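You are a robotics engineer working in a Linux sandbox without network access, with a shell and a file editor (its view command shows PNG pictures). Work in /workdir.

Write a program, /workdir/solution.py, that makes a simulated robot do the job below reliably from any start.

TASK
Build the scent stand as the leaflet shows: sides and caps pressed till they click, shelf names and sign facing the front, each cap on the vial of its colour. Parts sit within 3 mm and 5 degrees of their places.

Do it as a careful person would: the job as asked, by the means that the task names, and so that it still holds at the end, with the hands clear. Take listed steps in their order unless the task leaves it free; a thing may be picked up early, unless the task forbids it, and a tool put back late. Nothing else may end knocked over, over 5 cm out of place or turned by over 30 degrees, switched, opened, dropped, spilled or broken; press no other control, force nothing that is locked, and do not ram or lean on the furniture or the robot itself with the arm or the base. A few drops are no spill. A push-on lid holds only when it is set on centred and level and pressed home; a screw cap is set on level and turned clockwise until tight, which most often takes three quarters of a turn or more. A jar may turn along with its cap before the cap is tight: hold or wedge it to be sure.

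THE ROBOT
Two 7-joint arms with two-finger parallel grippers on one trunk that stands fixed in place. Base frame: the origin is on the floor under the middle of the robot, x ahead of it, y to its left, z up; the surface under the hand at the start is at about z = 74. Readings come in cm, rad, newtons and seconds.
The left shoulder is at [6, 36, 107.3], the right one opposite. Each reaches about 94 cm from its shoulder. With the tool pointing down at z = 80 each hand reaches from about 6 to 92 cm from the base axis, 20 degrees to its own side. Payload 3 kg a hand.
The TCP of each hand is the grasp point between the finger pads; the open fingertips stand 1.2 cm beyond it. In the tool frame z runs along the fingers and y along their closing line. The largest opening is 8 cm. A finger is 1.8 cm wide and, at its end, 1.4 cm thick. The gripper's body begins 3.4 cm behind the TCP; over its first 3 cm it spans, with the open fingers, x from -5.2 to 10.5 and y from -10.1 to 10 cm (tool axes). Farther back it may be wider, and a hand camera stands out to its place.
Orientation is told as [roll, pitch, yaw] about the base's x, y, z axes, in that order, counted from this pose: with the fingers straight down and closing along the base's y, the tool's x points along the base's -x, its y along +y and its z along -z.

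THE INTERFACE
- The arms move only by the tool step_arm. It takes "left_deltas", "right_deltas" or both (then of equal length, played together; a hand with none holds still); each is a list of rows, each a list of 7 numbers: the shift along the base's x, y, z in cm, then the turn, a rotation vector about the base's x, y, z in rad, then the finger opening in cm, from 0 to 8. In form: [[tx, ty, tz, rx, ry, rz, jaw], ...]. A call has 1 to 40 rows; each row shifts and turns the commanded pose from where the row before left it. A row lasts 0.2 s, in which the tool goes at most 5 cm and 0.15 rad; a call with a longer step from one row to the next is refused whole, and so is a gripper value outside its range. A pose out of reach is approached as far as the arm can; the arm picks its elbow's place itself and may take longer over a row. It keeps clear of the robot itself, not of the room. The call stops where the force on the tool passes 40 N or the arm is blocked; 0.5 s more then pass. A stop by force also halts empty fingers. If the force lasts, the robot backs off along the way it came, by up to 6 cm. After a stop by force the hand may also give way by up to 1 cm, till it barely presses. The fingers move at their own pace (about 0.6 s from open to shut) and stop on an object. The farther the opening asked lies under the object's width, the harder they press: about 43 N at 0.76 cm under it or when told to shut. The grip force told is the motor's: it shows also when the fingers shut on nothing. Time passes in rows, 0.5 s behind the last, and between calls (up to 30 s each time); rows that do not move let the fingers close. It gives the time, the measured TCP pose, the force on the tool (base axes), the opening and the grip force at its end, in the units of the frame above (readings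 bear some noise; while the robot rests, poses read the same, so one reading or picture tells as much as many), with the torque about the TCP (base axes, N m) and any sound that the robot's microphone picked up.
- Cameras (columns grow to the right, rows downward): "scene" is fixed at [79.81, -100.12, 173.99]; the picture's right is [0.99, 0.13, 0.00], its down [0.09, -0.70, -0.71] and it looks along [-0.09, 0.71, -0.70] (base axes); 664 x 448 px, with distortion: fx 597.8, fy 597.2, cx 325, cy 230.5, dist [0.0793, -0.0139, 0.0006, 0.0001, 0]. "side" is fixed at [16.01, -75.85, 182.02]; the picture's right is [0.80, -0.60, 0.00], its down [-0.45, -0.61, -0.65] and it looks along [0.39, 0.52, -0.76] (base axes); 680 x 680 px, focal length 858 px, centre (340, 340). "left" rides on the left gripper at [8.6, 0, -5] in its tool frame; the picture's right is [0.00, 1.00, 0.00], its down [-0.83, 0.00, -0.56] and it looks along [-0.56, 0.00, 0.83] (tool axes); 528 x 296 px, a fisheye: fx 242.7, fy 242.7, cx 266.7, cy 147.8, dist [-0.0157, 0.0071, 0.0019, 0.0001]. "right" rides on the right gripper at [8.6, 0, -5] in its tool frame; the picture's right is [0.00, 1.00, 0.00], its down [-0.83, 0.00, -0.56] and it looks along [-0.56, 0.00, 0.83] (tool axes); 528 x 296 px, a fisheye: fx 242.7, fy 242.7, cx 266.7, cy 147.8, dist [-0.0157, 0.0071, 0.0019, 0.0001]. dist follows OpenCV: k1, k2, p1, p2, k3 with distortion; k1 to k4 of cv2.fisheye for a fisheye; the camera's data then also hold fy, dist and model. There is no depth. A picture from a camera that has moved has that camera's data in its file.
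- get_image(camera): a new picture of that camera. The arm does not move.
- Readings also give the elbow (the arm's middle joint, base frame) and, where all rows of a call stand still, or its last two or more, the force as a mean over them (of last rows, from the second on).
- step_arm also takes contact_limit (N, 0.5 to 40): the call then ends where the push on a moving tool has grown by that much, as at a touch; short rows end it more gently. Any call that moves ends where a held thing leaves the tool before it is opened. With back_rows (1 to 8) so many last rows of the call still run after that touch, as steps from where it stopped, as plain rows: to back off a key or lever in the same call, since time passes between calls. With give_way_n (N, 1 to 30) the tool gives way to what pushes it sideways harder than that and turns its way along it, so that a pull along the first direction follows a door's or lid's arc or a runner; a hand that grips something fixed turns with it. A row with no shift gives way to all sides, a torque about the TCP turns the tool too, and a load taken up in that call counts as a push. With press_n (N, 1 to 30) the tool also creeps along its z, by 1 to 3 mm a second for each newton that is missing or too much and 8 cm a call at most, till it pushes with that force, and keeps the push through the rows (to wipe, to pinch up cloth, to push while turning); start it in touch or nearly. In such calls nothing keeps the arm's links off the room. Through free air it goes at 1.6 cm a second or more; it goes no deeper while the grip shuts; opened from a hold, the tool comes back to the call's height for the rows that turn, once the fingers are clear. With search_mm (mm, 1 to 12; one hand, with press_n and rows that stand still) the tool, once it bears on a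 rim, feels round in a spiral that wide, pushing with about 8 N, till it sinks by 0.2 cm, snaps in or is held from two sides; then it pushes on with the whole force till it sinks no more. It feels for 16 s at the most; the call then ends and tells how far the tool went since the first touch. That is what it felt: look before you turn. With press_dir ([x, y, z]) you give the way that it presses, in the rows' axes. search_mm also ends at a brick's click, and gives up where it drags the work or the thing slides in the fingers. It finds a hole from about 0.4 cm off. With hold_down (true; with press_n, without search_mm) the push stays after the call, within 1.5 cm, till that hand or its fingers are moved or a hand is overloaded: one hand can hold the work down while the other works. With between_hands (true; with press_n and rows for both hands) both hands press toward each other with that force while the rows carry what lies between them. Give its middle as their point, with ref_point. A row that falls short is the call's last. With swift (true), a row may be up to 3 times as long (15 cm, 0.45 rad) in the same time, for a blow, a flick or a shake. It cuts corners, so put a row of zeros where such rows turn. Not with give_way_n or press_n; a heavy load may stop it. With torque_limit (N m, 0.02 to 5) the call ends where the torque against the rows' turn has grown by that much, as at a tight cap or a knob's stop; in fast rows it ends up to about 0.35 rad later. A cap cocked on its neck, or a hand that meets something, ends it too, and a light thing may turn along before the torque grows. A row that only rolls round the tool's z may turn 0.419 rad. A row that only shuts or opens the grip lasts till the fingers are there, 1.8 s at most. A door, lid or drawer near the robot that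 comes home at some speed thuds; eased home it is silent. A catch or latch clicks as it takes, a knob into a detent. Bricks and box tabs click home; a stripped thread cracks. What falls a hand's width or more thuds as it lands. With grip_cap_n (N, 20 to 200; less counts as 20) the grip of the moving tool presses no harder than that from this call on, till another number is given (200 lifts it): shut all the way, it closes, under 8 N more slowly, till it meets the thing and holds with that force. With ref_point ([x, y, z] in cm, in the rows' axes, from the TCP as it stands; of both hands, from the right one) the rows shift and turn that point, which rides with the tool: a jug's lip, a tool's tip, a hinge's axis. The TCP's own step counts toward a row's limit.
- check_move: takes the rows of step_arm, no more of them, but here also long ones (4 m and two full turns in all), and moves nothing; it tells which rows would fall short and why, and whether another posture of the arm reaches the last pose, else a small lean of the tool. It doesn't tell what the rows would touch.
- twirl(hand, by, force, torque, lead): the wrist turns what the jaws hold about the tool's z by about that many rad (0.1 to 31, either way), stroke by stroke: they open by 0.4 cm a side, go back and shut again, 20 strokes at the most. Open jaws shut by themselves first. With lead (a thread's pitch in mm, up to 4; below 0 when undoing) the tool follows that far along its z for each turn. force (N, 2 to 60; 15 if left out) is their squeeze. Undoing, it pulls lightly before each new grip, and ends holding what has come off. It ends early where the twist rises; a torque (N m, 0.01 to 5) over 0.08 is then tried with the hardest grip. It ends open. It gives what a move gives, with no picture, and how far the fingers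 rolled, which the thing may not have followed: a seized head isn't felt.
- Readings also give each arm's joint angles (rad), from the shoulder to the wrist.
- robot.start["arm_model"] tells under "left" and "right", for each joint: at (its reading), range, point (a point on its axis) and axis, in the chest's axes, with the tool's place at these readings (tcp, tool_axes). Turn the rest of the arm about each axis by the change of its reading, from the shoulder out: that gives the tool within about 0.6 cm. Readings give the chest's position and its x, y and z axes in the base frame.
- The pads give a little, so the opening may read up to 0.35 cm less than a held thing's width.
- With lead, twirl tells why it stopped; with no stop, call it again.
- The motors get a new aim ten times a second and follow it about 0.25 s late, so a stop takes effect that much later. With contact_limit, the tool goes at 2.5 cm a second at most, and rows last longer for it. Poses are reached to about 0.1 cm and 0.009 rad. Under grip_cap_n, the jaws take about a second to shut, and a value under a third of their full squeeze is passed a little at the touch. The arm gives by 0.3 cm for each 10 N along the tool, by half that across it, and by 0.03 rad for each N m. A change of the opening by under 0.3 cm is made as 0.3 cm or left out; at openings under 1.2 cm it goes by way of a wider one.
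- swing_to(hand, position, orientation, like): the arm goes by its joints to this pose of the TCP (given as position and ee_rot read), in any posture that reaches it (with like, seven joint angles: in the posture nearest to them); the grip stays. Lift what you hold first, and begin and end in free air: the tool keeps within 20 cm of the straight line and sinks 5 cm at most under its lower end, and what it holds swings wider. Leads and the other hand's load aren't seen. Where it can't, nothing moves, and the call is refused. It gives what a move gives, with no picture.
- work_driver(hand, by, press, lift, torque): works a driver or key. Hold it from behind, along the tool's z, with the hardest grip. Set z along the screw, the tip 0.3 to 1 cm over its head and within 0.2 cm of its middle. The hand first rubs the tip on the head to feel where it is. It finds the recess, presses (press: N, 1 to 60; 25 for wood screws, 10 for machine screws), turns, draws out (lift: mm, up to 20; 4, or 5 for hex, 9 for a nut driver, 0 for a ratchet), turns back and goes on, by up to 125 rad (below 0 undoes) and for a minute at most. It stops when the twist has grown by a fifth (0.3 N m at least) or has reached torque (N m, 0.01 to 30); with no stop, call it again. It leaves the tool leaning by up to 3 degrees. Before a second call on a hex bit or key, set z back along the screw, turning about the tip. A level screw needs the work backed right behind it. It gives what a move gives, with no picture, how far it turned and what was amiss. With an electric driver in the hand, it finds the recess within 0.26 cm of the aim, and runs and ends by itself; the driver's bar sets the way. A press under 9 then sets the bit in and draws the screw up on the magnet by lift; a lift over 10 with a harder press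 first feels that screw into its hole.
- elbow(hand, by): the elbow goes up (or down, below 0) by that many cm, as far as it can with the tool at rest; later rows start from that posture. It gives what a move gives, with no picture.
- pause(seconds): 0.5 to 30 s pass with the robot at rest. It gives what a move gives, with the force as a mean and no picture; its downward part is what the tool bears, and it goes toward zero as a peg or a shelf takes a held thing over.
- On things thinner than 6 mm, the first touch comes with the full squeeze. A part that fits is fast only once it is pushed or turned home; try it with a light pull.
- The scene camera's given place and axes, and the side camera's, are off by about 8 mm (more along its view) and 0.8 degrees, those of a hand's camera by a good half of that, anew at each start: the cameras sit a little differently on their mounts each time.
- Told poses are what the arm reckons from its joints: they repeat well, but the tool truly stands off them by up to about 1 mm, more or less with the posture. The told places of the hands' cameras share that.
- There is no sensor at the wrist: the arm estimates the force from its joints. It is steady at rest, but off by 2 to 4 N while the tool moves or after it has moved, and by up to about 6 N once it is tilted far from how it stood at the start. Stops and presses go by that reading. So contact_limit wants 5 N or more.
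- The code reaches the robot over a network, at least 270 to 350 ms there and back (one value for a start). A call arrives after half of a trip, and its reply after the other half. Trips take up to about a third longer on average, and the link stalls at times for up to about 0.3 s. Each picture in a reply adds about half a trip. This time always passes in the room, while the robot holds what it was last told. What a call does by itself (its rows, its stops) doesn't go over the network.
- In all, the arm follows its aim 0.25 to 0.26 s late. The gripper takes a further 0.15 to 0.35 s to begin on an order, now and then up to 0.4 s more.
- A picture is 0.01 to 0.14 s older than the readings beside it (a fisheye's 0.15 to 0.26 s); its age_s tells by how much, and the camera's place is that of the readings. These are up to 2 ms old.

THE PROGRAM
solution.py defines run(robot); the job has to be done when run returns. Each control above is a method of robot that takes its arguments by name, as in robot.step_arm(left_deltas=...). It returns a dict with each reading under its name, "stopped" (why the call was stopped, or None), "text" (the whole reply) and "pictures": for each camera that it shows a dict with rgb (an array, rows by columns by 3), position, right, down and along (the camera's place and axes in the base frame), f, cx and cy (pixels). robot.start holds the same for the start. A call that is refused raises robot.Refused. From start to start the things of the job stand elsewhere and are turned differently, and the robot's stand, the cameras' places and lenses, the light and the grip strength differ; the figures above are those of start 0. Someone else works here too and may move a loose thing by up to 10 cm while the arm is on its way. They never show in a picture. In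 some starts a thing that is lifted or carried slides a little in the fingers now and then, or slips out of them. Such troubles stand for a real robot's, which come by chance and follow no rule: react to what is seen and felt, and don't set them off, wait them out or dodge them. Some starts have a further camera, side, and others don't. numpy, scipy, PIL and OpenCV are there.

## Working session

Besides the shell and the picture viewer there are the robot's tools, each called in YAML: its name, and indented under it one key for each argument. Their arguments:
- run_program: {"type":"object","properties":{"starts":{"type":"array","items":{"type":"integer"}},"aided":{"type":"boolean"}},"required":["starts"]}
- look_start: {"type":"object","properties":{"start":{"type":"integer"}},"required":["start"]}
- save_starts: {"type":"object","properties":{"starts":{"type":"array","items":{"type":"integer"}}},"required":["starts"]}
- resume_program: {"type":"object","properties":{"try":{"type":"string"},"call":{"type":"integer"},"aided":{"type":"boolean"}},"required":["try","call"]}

Start 0 reads:
t: 0.0
left_position: [58.63, 20.19, 102.68]
left_ee_rot: [-0.002, -0.002, 0.002]
left_contact_force: [0.0, 0.0, 0.0]
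left_wrist_torque: [0.0, 0.0, 0.0]
left_opening: 8.01
left_grasp_force: 0.1
left_joint angles: [0.201, 0.052, 0.093, 2.124, -0.005, 0.963, 0.297]
left_elbow: [15.51, 33.31, 138.41]
right_position: [53.84, -27.65, 100.18]
right_ee_rot: [0.0, 0.0, 0.002]
right_contact_force: [0.0, 0.0, 0.0]
right_wrist_torque: [0.0, 0.0, 0.0]
right_opening: 8.01
right_grasp_force: 0.0
right_joint angles: [0.096, -0.096, 0.075, 2.374, 0.009, 0.864, 0.164]
right_elbow: [11.08, -34.92, 139.5]
chest position: [0.03, -0.01, 107.29]
chest axes: [[1.0, 0.0004, 0.0], [-0.0004, 1.0, 0.0], [0.0, 0.0, 1.0]]
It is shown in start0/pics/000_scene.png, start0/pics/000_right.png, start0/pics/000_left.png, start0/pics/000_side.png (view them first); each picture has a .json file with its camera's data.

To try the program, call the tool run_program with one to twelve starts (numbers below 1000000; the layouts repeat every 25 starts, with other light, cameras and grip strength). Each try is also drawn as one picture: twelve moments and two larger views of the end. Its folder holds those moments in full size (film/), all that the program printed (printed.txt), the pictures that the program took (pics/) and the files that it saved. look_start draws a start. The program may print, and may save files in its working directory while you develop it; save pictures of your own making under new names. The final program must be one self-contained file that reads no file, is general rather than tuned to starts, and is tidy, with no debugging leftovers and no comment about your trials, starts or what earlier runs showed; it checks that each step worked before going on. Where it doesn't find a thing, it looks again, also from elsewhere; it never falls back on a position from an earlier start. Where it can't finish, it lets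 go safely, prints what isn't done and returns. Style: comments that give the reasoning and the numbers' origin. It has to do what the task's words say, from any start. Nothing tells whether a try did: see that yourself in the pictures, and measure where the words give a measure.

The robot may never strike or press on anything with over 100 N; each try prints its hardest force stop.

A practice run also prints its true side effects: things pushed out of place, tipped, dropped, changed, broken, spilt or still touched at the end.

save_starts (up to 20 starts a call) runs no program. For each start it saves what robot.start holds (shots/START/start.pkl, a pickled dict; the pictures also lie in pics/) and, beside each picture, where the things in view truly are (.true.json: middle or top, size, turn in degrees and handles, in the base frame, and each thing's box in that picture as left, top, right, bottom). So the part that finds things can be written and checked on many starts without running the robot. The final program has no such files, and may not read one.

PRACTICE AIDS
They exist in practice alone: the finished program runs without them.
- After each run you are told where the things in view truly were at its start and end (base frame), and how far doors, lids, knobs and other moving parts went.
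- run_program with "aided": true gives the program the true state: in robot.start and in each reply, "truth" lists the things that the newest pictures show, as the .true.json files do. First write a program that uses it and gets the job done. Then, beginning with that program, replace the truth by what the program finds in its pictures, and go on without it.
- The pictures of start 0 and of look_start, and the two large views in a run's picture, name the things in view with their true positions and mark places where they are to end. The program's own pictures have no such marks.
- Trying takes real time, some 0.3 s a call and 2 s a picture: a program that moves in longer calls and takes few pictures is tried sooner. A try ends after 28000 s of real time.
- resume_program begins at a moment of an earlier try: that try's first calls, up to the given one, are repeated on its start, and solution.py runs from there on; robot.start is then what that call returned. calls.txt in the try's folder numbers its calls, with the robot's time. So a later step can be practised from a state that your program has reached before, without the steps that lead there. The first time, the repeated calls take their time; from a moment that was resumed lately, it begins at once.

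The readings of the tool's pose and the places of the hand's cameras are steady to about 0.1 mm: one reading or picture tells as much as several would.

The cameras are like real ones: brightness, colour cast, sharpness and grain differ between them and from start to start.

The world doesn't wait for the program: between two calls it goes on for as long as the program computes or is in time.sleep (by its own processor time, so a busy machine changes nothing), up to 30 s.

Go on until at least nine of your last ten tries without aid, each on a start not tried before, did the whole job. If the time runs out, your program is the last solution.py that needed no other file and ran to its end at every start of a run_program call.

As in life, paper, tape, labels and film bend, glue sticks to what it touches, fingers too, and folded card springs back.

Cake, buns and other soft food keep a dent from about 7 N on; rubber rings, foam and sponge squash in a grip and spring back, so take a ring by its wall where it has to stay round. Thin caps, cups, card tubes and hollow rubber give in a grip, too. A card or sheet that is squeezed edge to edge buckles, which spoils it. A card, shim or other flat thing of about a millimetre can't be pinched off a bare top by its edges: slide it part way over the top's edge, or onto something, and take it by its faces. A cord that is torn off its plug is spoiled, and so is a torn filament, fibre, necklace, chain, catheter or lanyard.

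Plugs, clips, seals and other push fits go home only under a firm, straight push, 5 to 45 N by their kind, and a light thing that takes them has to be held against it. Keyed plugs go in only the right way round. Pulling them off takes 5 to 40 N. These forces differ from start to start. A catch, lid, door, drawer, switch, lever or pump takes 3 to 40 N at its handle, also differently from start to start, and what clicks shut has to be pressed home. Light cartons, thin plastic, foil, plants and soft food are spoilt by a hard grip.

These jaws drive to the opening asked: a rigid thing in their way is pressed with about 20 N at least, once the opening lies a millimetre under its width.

```bash
cd /workdir; ls -laR . | head -60; nproc; free -g; python3 -c "import cv2, numpy, scipy; print(cv2.__version__, numpy.__version__, scipy.__version__)"; python3 --version
```

```text
.:
total 16
drwxr-xr-x  4 agent agent 4096 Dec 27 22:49 .
drwxr-xr-x 22 root  root  4096 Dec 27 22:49 ..
drwxr-xr-x  2 agent agent 4096 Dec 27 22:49 pics
drwxr-xr-x  3 agent agent 4096 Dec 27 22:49 start0

./pics:
total 8
drwxr-xr-x 2 agent agent 4096 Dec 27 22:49 .
drwxr-xr-x 4 agent agent 4096 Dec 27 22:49 ..

./start0:
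total 12
drwxr-xr-x 3 agent agent 4096 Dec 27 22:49 .
drwxr-xr-x 4 agent agent 4096 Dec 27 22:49 ..
drwxr-xr-x 2 agent agent 4096 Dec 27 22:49 pics

./start0/pics:
total 1648
drwxr-xr-x 2 agent agent   4096 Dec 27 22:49 .
drwxr-xr-x 3 agent agent   4096 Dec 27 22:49 ..
-rw-r--r-- 1 agent agent    271 Jan  1  1970 000_left.json
-rw-r--r-- 1 agent agent 264120 Jan  1  1970 000_left.png
-rw-r--r-- 1 agent agent    269 Jan  1  1970 000_right.json
-rw-r--r-- 1 agent agent 254107 Jan  1  1970 000_right.png
-rw-r--r-- 1 agent agent    274 Jan  1  1970 000_scene.json
-rw-r--r-- 1 agent agent 479587 Jan  1  1970 000_scene.png
-rw-r--r-- 1 agent agent    196 Jan  1  1970 000_side.json
-rw-r--r-- 1 agent agent 651884 Jan  1  1970 000_side.png
2
               total        used        free      shared  buff/cache   available
Mem:               3           0           3           0           0           3
Swap:              0           0           0
4.12.0 2.3.5 1.16.1
Python 3.13.15
```

View /workdir/start0/pics/000_scene.png

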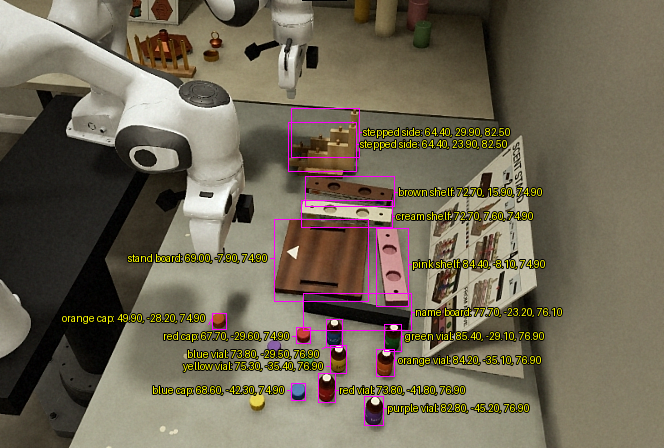

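View /workdir/start0/pics/000_side.png

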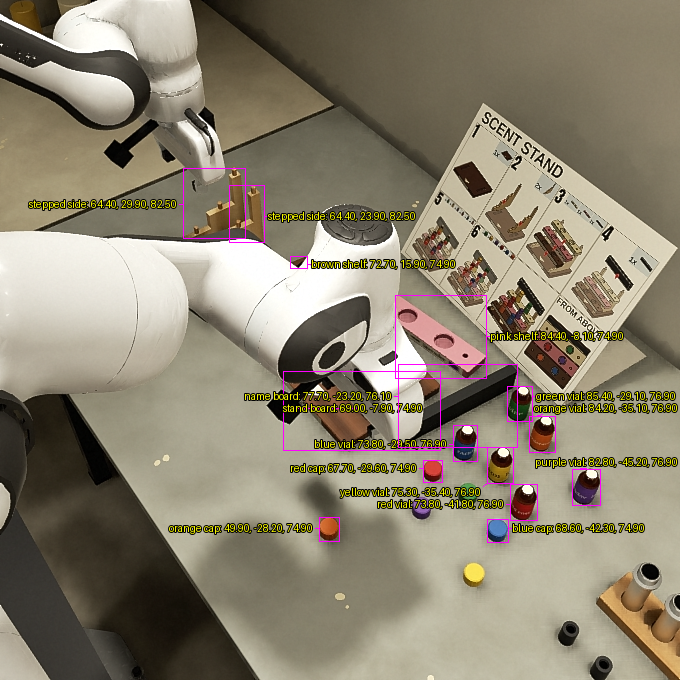

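View /workdir/start0/pics/000_left.png

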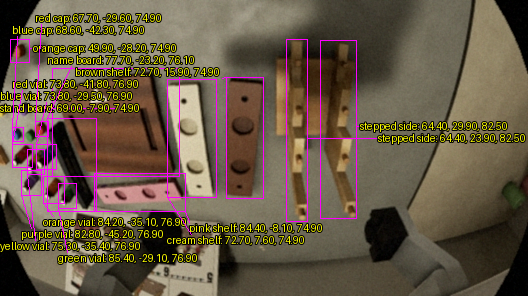

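View /workdir/start0/pics/000_right.png

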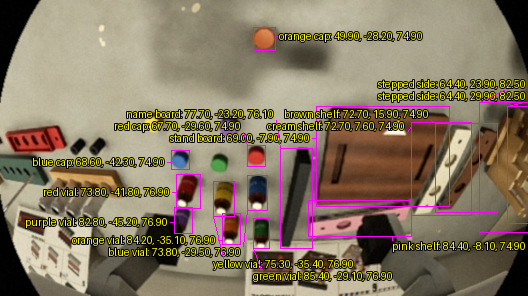

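save_starts:
  starts: [0,1,2,3,4,5,6,7,8,9,10,11,12]

```text
shots/0: start.pkl, pics/000_scene.true.json, pics/000_right.true.json, pics/000_left.true.json, pics/000_side.true.json
shots/1: start.pkl, pics/000_scene.true.json, pics/000_right.true.json, pics/000_left.true.json, pics/000_side.true.json
shots/2: start.pkl, pics/000_scene.true.json, pics/000_right.true.json, pics/000_left.true.json, pics/000_side.true.json
shots/3: start.pkl, pics/000_scene.true.json, pics/000_right.true.json, pics/000_left.true.json, pics/000_side.true.json
shots/4: start.pkl, pics/000_scene.true.json, pics/000_right.true.json, pics/000_left.true.json, pics/000_side.true.json
shots/5: start.pkl, pics/000_scene.true.json, pics/000_right.true.json, pics/000_left.true.json, pics/000_side.true.json
shots/6: start.pkl, pics/000_scene.true.json, pics/000_right.true.json, pics/000_left.true.json, pics/000_side.true.json
shots/7: start.pkl, pics/000_scene.true.json, pics/000_right.true.json, pics/000_left.true.json, pics/000_side.true.json
shots/8: start.pkl, pics/000_scene.true.json, pics/000_right.true.json, pics/000_left.true.json, pics/000_side.true.json
shots/9: start.pkl, pics/000_scene.true.json, pics/000_right.true.json, pics/000_left.true.json, pics/000_side.true.json
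shots/10: start.pkl, pics/000_scene.true.json, pics/000_right.true.json, pics/000_left.true.json, pics/000_side.true.json
shots/11: start.pkl, pics/000_scene.true.json, pics/000_right.true.json, pics/000_left.true.json, pics/000_side.true.json
shots/12: start.pkl, pics/000_scene.true.json, pics/000_right.true.json, pics/000_left.true.json, pics/000_side.true.json
```

```bash
cd /workdir; cat start0/pics/*.json
```

```text
{"position": [49.97, 20.16, 107.84], "right": [-0.0015, 1.0, -0.0025], "down": [0.8257, 0.0028, 0.5641], "along": [0.5641, -0.0012, -0.8257], "f": 242.7, "cx": 266.7, "cy": 147.8, "fy": 242.7, "dist": [-0.0157, 0.0071, 0.0019, 0.0001], "model": "fisheye", "age_s": 0.154}{"position": [45.22, -27.6, 105.27], "right": [-0.0013, 1.0, -0.0013], "down": [0.8264, 0.0018, 0.563], "along": [0.563, -0.0004, -0.8264], "f": 242.7, "cx": 266.7, "cy": 147.8, "fy": 242.7, "dist": [-0.0157, 0.0071, 0.0019, 0.0001], "model": "fisheye", "age_s": 0.217}{"position": [79.81, -100.12, 173.99], "right": [0.992, 0.1263, 0.0], "down": [0.0888, -0.6972, -0.7114], "along": [-0.0899, 0.7057, -0.7028], "f": 597.8, "cx": 325.0, "cy": 230.5, "fy": 597.2, "dist": [0.0793, -0.0139, 0.0006, 0.0001, 0], "model": "radial", "age_s": 0.022}{"position": [16.01, -75.85, 182.02], "right": [0.802, -0.5973, 0.0], "down": [-0.4539, -0.6094, -0.6501], "along": [0.3883, 0.5214, -0.7599], "f": 857.7, "cx": 340.0, "cy": 340.0, "age_s": 0.027}
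```

```bash
cd /workdir; ls -R shots/0; python3 -c "
import json
d=json.load(open('shots/0/pics/000_scene.true.json'))
print(type(d))
if isinstance(d,dict):
  for k,v in d.items():
    if isinstance(v,list):
      for x in v: print(k,x)
    else: print(k,v)
else:
  for x in d: print(x)
"
python3 -c "
import pickle
d=pickle.load(open('shots/0/start.pkl','rb'))
for k,v in d.items():
  if k=='pictures':
    for c,p in v.items(): print(c,{a:(b if a!='rgb' else b.shape) for a,b in p.items()})
  else: print(k,v)
"
```

```text
shots/0:
pics
start.pkl

shots/0/pics:
000_left.json
000_left.png
000_left.true.json
000_right.json
000_right.png
000_right.true.json
000_scene.json
000_scene.png
000_scene.true.json
000_side.json
000_side.png
000_side.true.json
<class 'dict'>
time_s 0.0
things {'name': 'stand board', 'centre': [69.0, -7.9, 74.9], 'size': [22.0, 19.0, 1.8], 'yaw': -90.0, 'tilt': 0, 'foot_top_z': [74.0, 75.8], 'box': [274, 219, 368, 301]}
things {'name': 'brown shelf', 'centre': [72.7, 15.9, 74.9], 'size': [22.0, 4.8, 1.8], 'yaw': -6.0, 'tilt': 0, 'foot_top_z': [74.0, 75.8], 'box': [305, 176, 394, 206]}
things {'name': 'orange vial', 'centre': [84.2, -35.1, 76.9], 'size': [3.0, 3.0, 5.9], 'yaw': 39.0, 'tilt': 0, 'foot_top_z': [74.0, 79.9], 'box': [376, 349, 394, 376]}
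things {'name': 'blue vial', 'centre': [73.8, -29.5, 76.9], 'size': [3.0, 3.0, 5.9], 'yaw': -98.0, 'tilt': 0, 'foot_top_z': [74.0, 79.9], 'box': [326, 319, 342, 347]}
things {'name': 'pink shelf', 'centre': [84.4, -8.1, 74.9], 'size': [22.0, 4.8, 1.8], 'yaw': -81.0, 'tilt': 0, 'foot_top_z': [74.0, 75.8], 'box': [376, 228, 408, 306]}
things {'name': 'red vial', 'centre': [73.8, -41.8, 76.9], 'size': [3.0, 3.0, 5.9], 'yaw': 14.0, 'tilt': 0, 'foot_top_z': [74.0, 79.9], 'box': [318, 373, 335, 402]}
things {'name': 'purple vial', 'centre': [82.8, -45.2, 76.9], 'size': [3.0, 3.0, 5.9], 'yaw': -31.0, 'tilt': 0, 'foot_top_z': [74.0, 79.9], 'box': [364, 396, 383, 425]}
things {'name': 'cream shelf', 'centre': [72.7, 7.6, 74.9], 'size': [22.0, 4.8, 1.8], 'yaw': -1.0, 'tilt': 0, 'foot_top_z': [74.0, 75.8], 'box': [301, 200, 392, 227]}
things {'name': 'yellow vial', 'centre': [75.3, -35.4, 76.9], 'size': [3.0, 3.0, 5.9], 'yaw': -23.0, 'tilt': 0, 'foot_top_z': [74.0, 79.9], 'box': [330, 345, 346, 373]}
things {'name': 'green vial', 'centre': [85.4, -29.1, 76.9], 'size': [3.0, 3.0, 5.9], 'yaw': 17.0, 'tilt': 0, 'foot_top_z': [74.0, 79.9], 'box': [384, 324, 401, 351]}
things {'name': 'name board', 'centre': [77.7, -23.2, 76.1], 'size': [22.0, 1.8, 4.2], 'yaw': 175.0, 'tilt': 0, 'foot_top_z': [74.0, 78.2], 'box': [303, 293, 411, 330]}
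things {'name': 'stepped side', 'centre': [64.4, 29.9, 82.5], 'size': [1.2, 17.4, 15.8], 'yaw': -90.0, 'tilt': 0, 'foot_top_z': [74.6, 90.4], 'box': [291, 108, 359, 157]}
things {'name': 'stepped side', 'centre': [64.4, 23.9, 82.5], 'size': [1.2, 17.4, 15.8], 'yaw': -90.0, 'tilt': 0, 'foot_top_z': [74.6, 90.4], 'box': [288, 122, 356, 171]}
things {'name': 'orange cap', 'centre': [49.9, -28.2, 74.9], 'size': [2.7, 2.7, 1.8], 'yaw': -100.0, 'tilt': 0, 'foot_top_z': [74.0, 75.8], 'box': [212, 313, 226, 329]}
things {'name': 'blue cap', 'centre': [68.6, -42.3, 74.9], 'size': [2.7, 2.7, 1.8], 'yaw': -96.0, 'tilt': 0, 'foot_top_z': [74.0, 75.8], 'box': [291, 383, 305, 400]}
things {'name': 'red cap', 'centre': [67.7, -29.6, 74.9], 'size': [2.7, 2.7, 1.8], 'yaw': 60.0, 'tilt': 0, 'foot_top_z': [74.0, 75.8], 'box': [296, 327, 310, 343]}
stopped None
text t: 0.0
left_position: [58.63, 20.19, 102.68]
left_ee_rot: [-0.002, -0.002, 0.002]
left_contact_force: [0.0, 0.0, 0.0]
left_wrist_torque: [0.0, 0.0, 0.0]
left_opening: 8.01
left_grasp_force: 0.1
left_joint angles: [0.201, 0.052, 0.093, 2.124, -0.005, 0.963, 0.297]
left_elbow: [15.51, 33.31, 138.41]
right_position: [53.84, -27.65, 100.18]
right_ee_rot: [0.0, 0.0, 0.002]
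right_contact_force: [0.0, 0.0, 0.0]
right_wrist_torque: [0.0, 0.0, 0.0]
right_opening: 8.01
right_grasp_force: 0.0
right_joint angles: [0.096, -0.096, 0.075, 2.374, 0.009, 0.864, 0.164]
right_elbow: [11.08, -34.92, 139.5]
chest position: [0.03, -0.01, 107.29]
chest axes: [[1.0, 0.0004, 0.0], [-0.0004, 1.0, 0.0], [0.0, 0.0, 1.0]]
t 0.0
left_position [58.63, 20.19, 102.68]
left_ee_rot [-0.002, -0.002, 0.002]
left_contact_force [0.0, 0.0, 0.0]
left_wrist_torque [0.0, 0.0, 0.0]
left_opening 8.01
left_grasp_force 0.1
left_joint angles [0.201, 0.052, 0.093, 2.124, -0.005, 0.963, 0.297]
left_elbow [15.51, 33.31, 138.41]
right_position [53.84, -27.65, 100.18]
right_ee_rot [0.0, 0.0, 0.002]
right_contact_force [0.0, 0.0, 0.0]
right_wrist_torque [0.0, 0.0, 0.0]
right_opening 8.01
right_grasp_force 0.0
right_joint angles [0.096, -0.096, 0.075, 2.374, 0.009, 0.864, 0.164]
right_elbow [11.08, -34.92, 139.5]
chest position [0.03, -0.01, 107.29]
chest axes [[1.0, 0.0004, 0.0], [-0.0004, 1.0, 0.0], [0.0, 0.0, 1.0]]
scene {'position': array([  79.81, -100.12,  173.99]), 'right': array([0.992 , 0.1263, 0.    ]), 'down': array([ 0.0888, -0.6972, -0.7114]), 'along': array([-0.0899,  0.7057, -0.7028]), 'f': 597.8, 'cx': 325.0, 'cy': 230.5, 'fy': 597.2, 'dist': array([ 0.0793, -0.0139,  0.0006,  0.0001,  0.    ]), 'model': 'radial', 'age_s': 0.022, 'rgb': (448, 664, 3)}
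right {'position': array([ 45.22, -27.6 , 105.27]), 'right': array([-0.0013,  1.    , -0.0013]), 'down': array([0.8264, 0.0018, 0.563 ]), 'along': array([ 5.630e-01, -4.000e-04, -8.264e-01]), 'f': 242.7, 'cx': 266.7, 'cy': 147.8, 'fy': 242.7, 'dist': array([-0.0157,  0.0071,  0.0019,  0.0001]), 'model': 'fisheye', 'age_s': 0.217, 'rgb': (296, 528, 3)}
left {'position': array([ 49.97,  20.16, 107.84]), 'right': array([-0.0015,  1.    , -0.0025]), 'down': array([0.8257, 0.0028, 0.5641]), 'along': array([ 0.5641, -0.0012, -0.8257]), 'f': 242.7, 'cx': 266.7, 'cy': 147.8, 'fy': 242.7, 'dist': array([-0.0157,  0.0071,  0.0019,  0.0001]), 'model': 'fisheye', 'age_s': 0.154, 'rgb': (296, 528, 3)}
side {'position': array([ 16.01, -75.85, 182.02]), 'right': array([ 0.802 , -0.5973,  0.    ]), 'down': array([-0.4539, -0.6094, -0.6501]), 'along': array([ 0.3883,  0.5214, -0.7599]), 'f': 857.7, 'cx': 340.0, 'cy': 340.0, 'age_s': 0.027, 'rgb': (680, 680, 3)}
arm_model {'left': {'at': [0.20001, 0.05149, 0.09268, 2.12459, -0.00489, 0.9636, 0.29636], 'range': [[-2.86234, 2.86234], [-1.72788, 1.72788], [-2.86234, 2.86234], [0.10472, 3.03687], [-2.86234, 2.86234], [-0.57596, 3.12414], [-3.64774, 2.07694]], 'point': [[6.0, 36.0, 0.0], [6.0, 36.0, 0.0], [7.59, 35.68, 31.56], [15.48, 33.3, 31.14], [50.2, 22.77, 16.08], [50.2, 22.77, 16.08], [58.63, 20.19, 5.39]], 'axis': [[0.0, 0.0, -1.0], [0.1987, 0.9801, 0.0], [-0.0505, 0.0102, -0.9987], [0.2884, 0.9575, -0.0048], [-0.7867, 0.2398, 0.5689], [0.291, 0.9567, -0.0008], [-0.0017, 0.0014, 1.0]], 'slides': [False, False, False, False, False, False, False], 'tcp': [58.65, 20.18, -4.61], 'tool_axes': [[-1.0, -0.001, -0.0017], [-0.001, 1.0, -0.0014], [0.0017, -0.0014, -1.0]]}, 'right': {'at': [0.09617, -0.09652, 0.07557, 2.374, 0.00942, 0.86394, 0.16458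], 'range': [[-2.86234, 2.86234], [-1.72788, 1.72788], [-2.86234, 2.86234], [0.10472, 3.03687], [-2.86234, 2.86234], [-0.57596, 3.12414], [-3.64774, 2.07694]], 'point': [[6.0, -36.0, 0.0], [6.0, -36.0, 0.0], [2.97, -36.29, 31.45], [11.06, -34.89, 32.25], [45.13, -29.13, 13.58], [45.13, -29.13, 13.58], [53.81, -27.68, 2.88]], 'axis': [[0.0, 0.0, 1.0], [-0.096, 0.9954, 0.0], [-0.0959, -0.0093, 0.9953], [-0.1705, 0.9853, -0.0073], [0.7501, 0.125, -0.6494], [-0.1644, 0.9864, -0.0001], [0.0, -0.0001, -1.0]], 'slides': [False, False, False, False, False, False, False], 'tcp': [53.81, -27.68, -7.12], 'tool_axes': [[-1.0, -0.0006, 0.0], [-0.0006, 1.0, -0.0001], [0.0, -0.0001, -1.0]]}}
```

```bash
cd /workdir; mkdir -p v; cat > up.py <<'E'
import sys
from PIL import Image
# up.py in out scale [l t r b]
im=Image.open(sys.argv[1]).convert('RGB'); s=float(sys.argv[3])
if len(sys.argv)>4: im=im.crop(tuple(map(int,sys.argv[4:8])))
im.resize((int(im.width*s),int(im.height*s)),Image.BICUBIC).save(sys.argv[2])
E
python3 up.py shots/0/pics/000_side.png v/a.png 4 390 90 680 420; python3 up.py shots/0/pics/000_scene.png v/b.png 3.5 190 90 560 448
```

```text
(no output)
```

View /workdir/v/a.png

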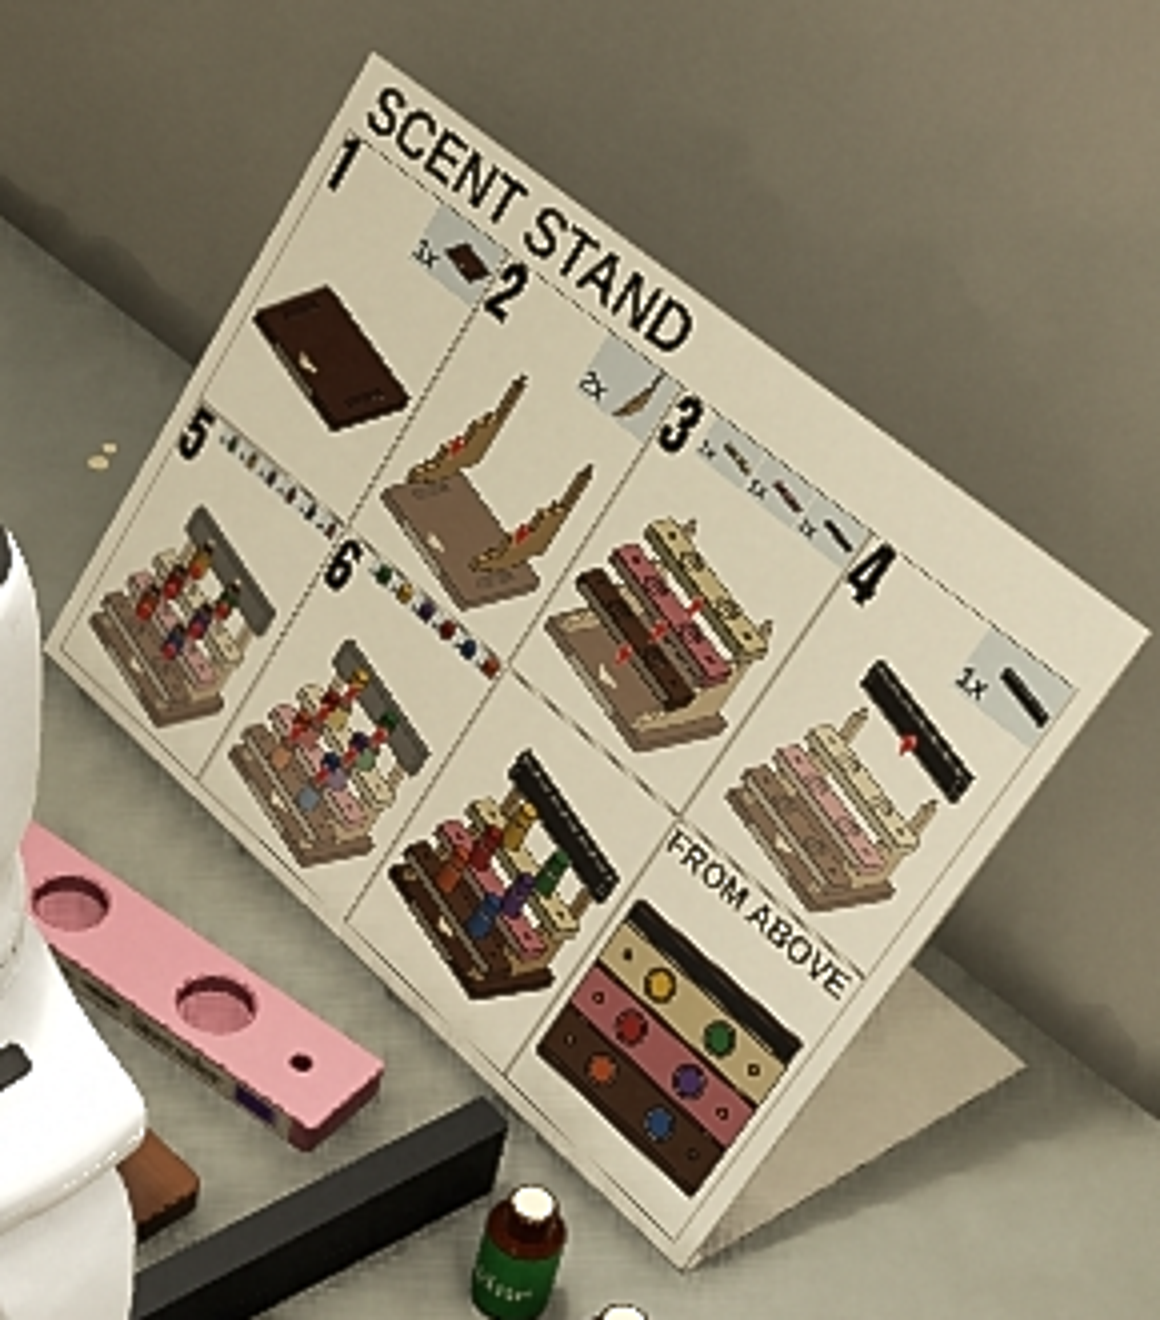

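View /workdir/v/b.png

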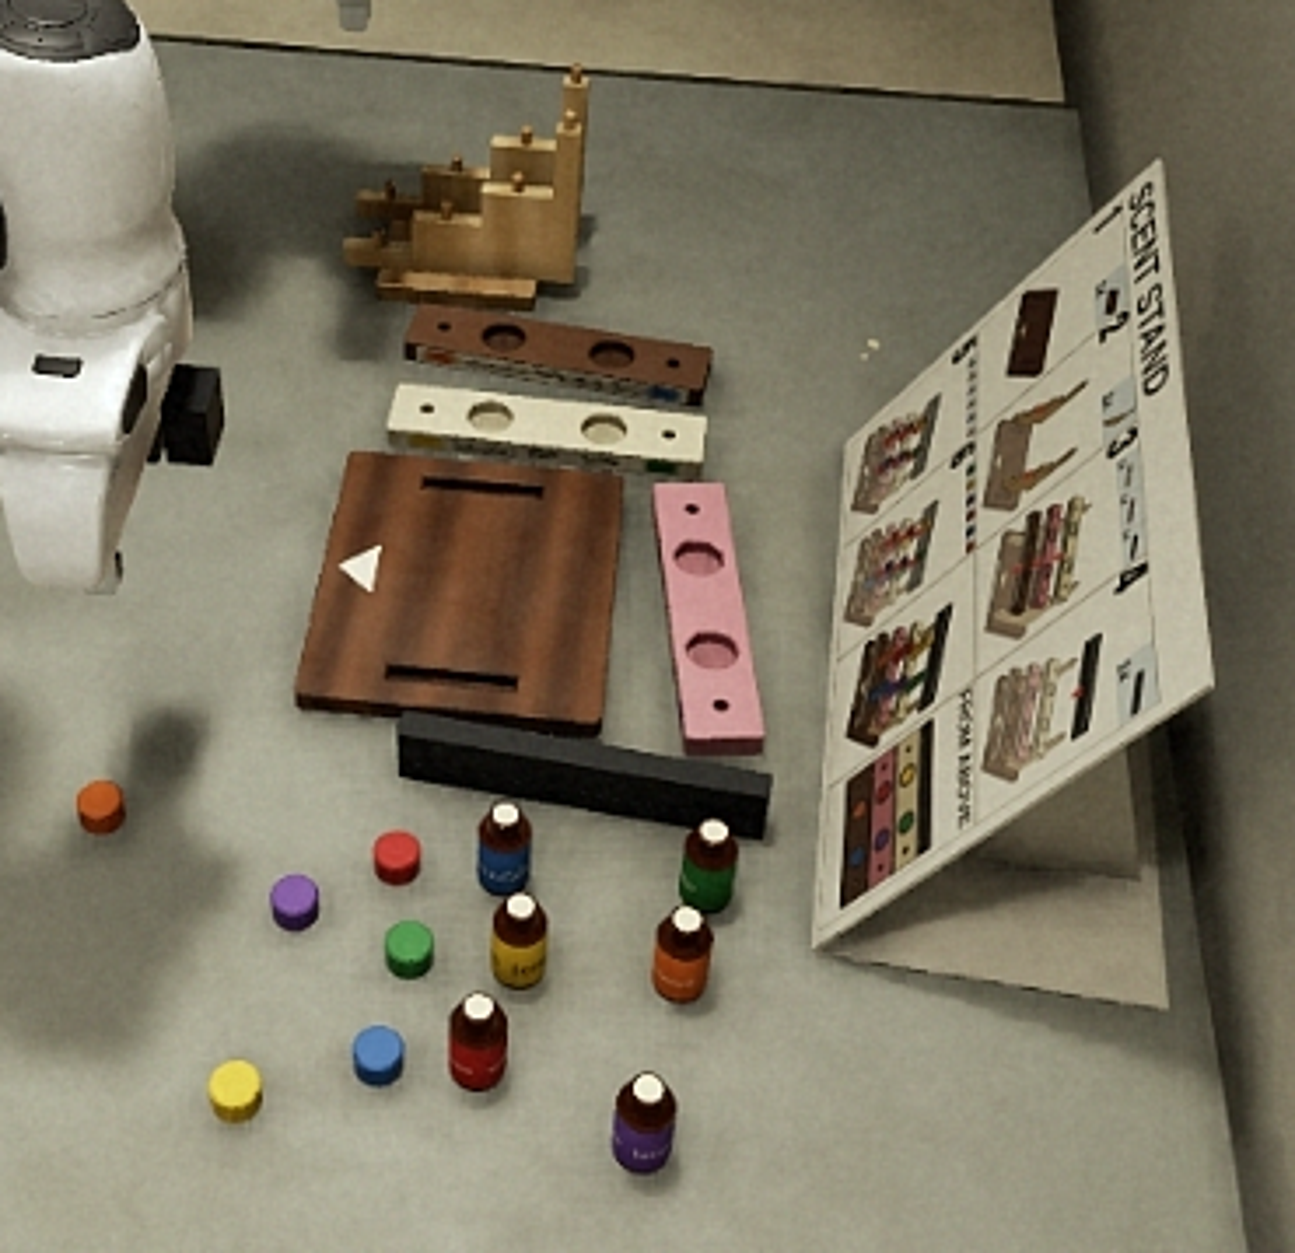

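save_starts:
  starts: [13,14,15,16,17,18,19,20,21,22,23,24]

```text
shots/13: start.pkl, pics/000_scene.true.json, pics/000_right.true.json, pics/000_left.true.json, pics/000_side.true.json
shots/14: start.pkl, pics/000_scene.true.json, pics/000_right.true.json, pics/000_left.true.json, pics/000_side.true.json
shots/15: start.pkl, pics/000_scene.true.json, pics/000_right.true.json, pics/000_left.true.json, pics/000_side.true.json
shots/16: start.pkl, pics/000_scene.true.json, pics/000_right.true.json, pics/000_left.true.json, pics/000_side.true.json
shots/17: start.pkl, pics/000_scene.true.json, pics/000_right.true.json, pics/000_left.true.json, pics/000_side.true.json
shots/18: start.pkl, pics/000_scene.true.json, pics/000_right.true.json, pics/000_left.true.json, pics/000_side.true.json
shots/19: start.pkl, pics/000_scene.true.json, pics/000_right.true.json, pics/000_left.true.json, pics/000_side.true.json
shots/20: start.pkl, pics/000_scene.true.json, pics/000_right.true.json, pics/000_left.true.json, pics/000_side.true.json
shots/21: start.pkl, pics/000_scene.true.json, pics/000_right.true.json, pics/000_left.true.json, pics/000_side.true.json
shots/22: start.pkl, pics/000_scene.true.json, pics/000_right.true.json, pics/000_left.true.json, pics/000_side.true.json
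shots/23: start.pkl, pics/000_scene.true.json, pics/000_right.true.json, pics/000_left.true.json, pics/000_side.true.json
shots/24: start.pkl, pics/000_scene.true.json, pics/000_right.true.json, pics/000_left.true.json, pics/000_side.true.json
```

```bash
cd /workdir; cat > mont.py <<'E'
import sys
from PIL import Image, ImageDraw
# mont.py out cols scale files...
out=sys.argv[1]; cols=int(sys.argv[2]); s=float(sys.argv[3]); fs=sys.argv[4:]
ims=[Image.open(f).convert('RGB') for f in fs]
ims=[i.resize((int(i.width*s),int(i.height*s)),Image.BICUBIC) for i in ims]
w=max(i.width for i in ims); h=max(i.height for i in ims)
rows=(len(ims)+cols-1)//cols
M=Image.new('RGB',(w*cols,h*rows))
for k,i in enumerate(ims):
    ImageDraw.Draw(i).text((3,3),'/'.join(fs[k].split('/')[-3:]),fill=(255,255,0))
    M.paste(i,(k%cols*w,k//cols*h))
M.save(out)
E
python3 mont.py v/a.png 3 1 shots/{1,2,3,4,5,6}/pics/000_scene.png; python3 mont.py v/b.png 3 1 shots/{7,8,9,10,11,12}/pics/000_scene.png
```

```text
(no output)
```

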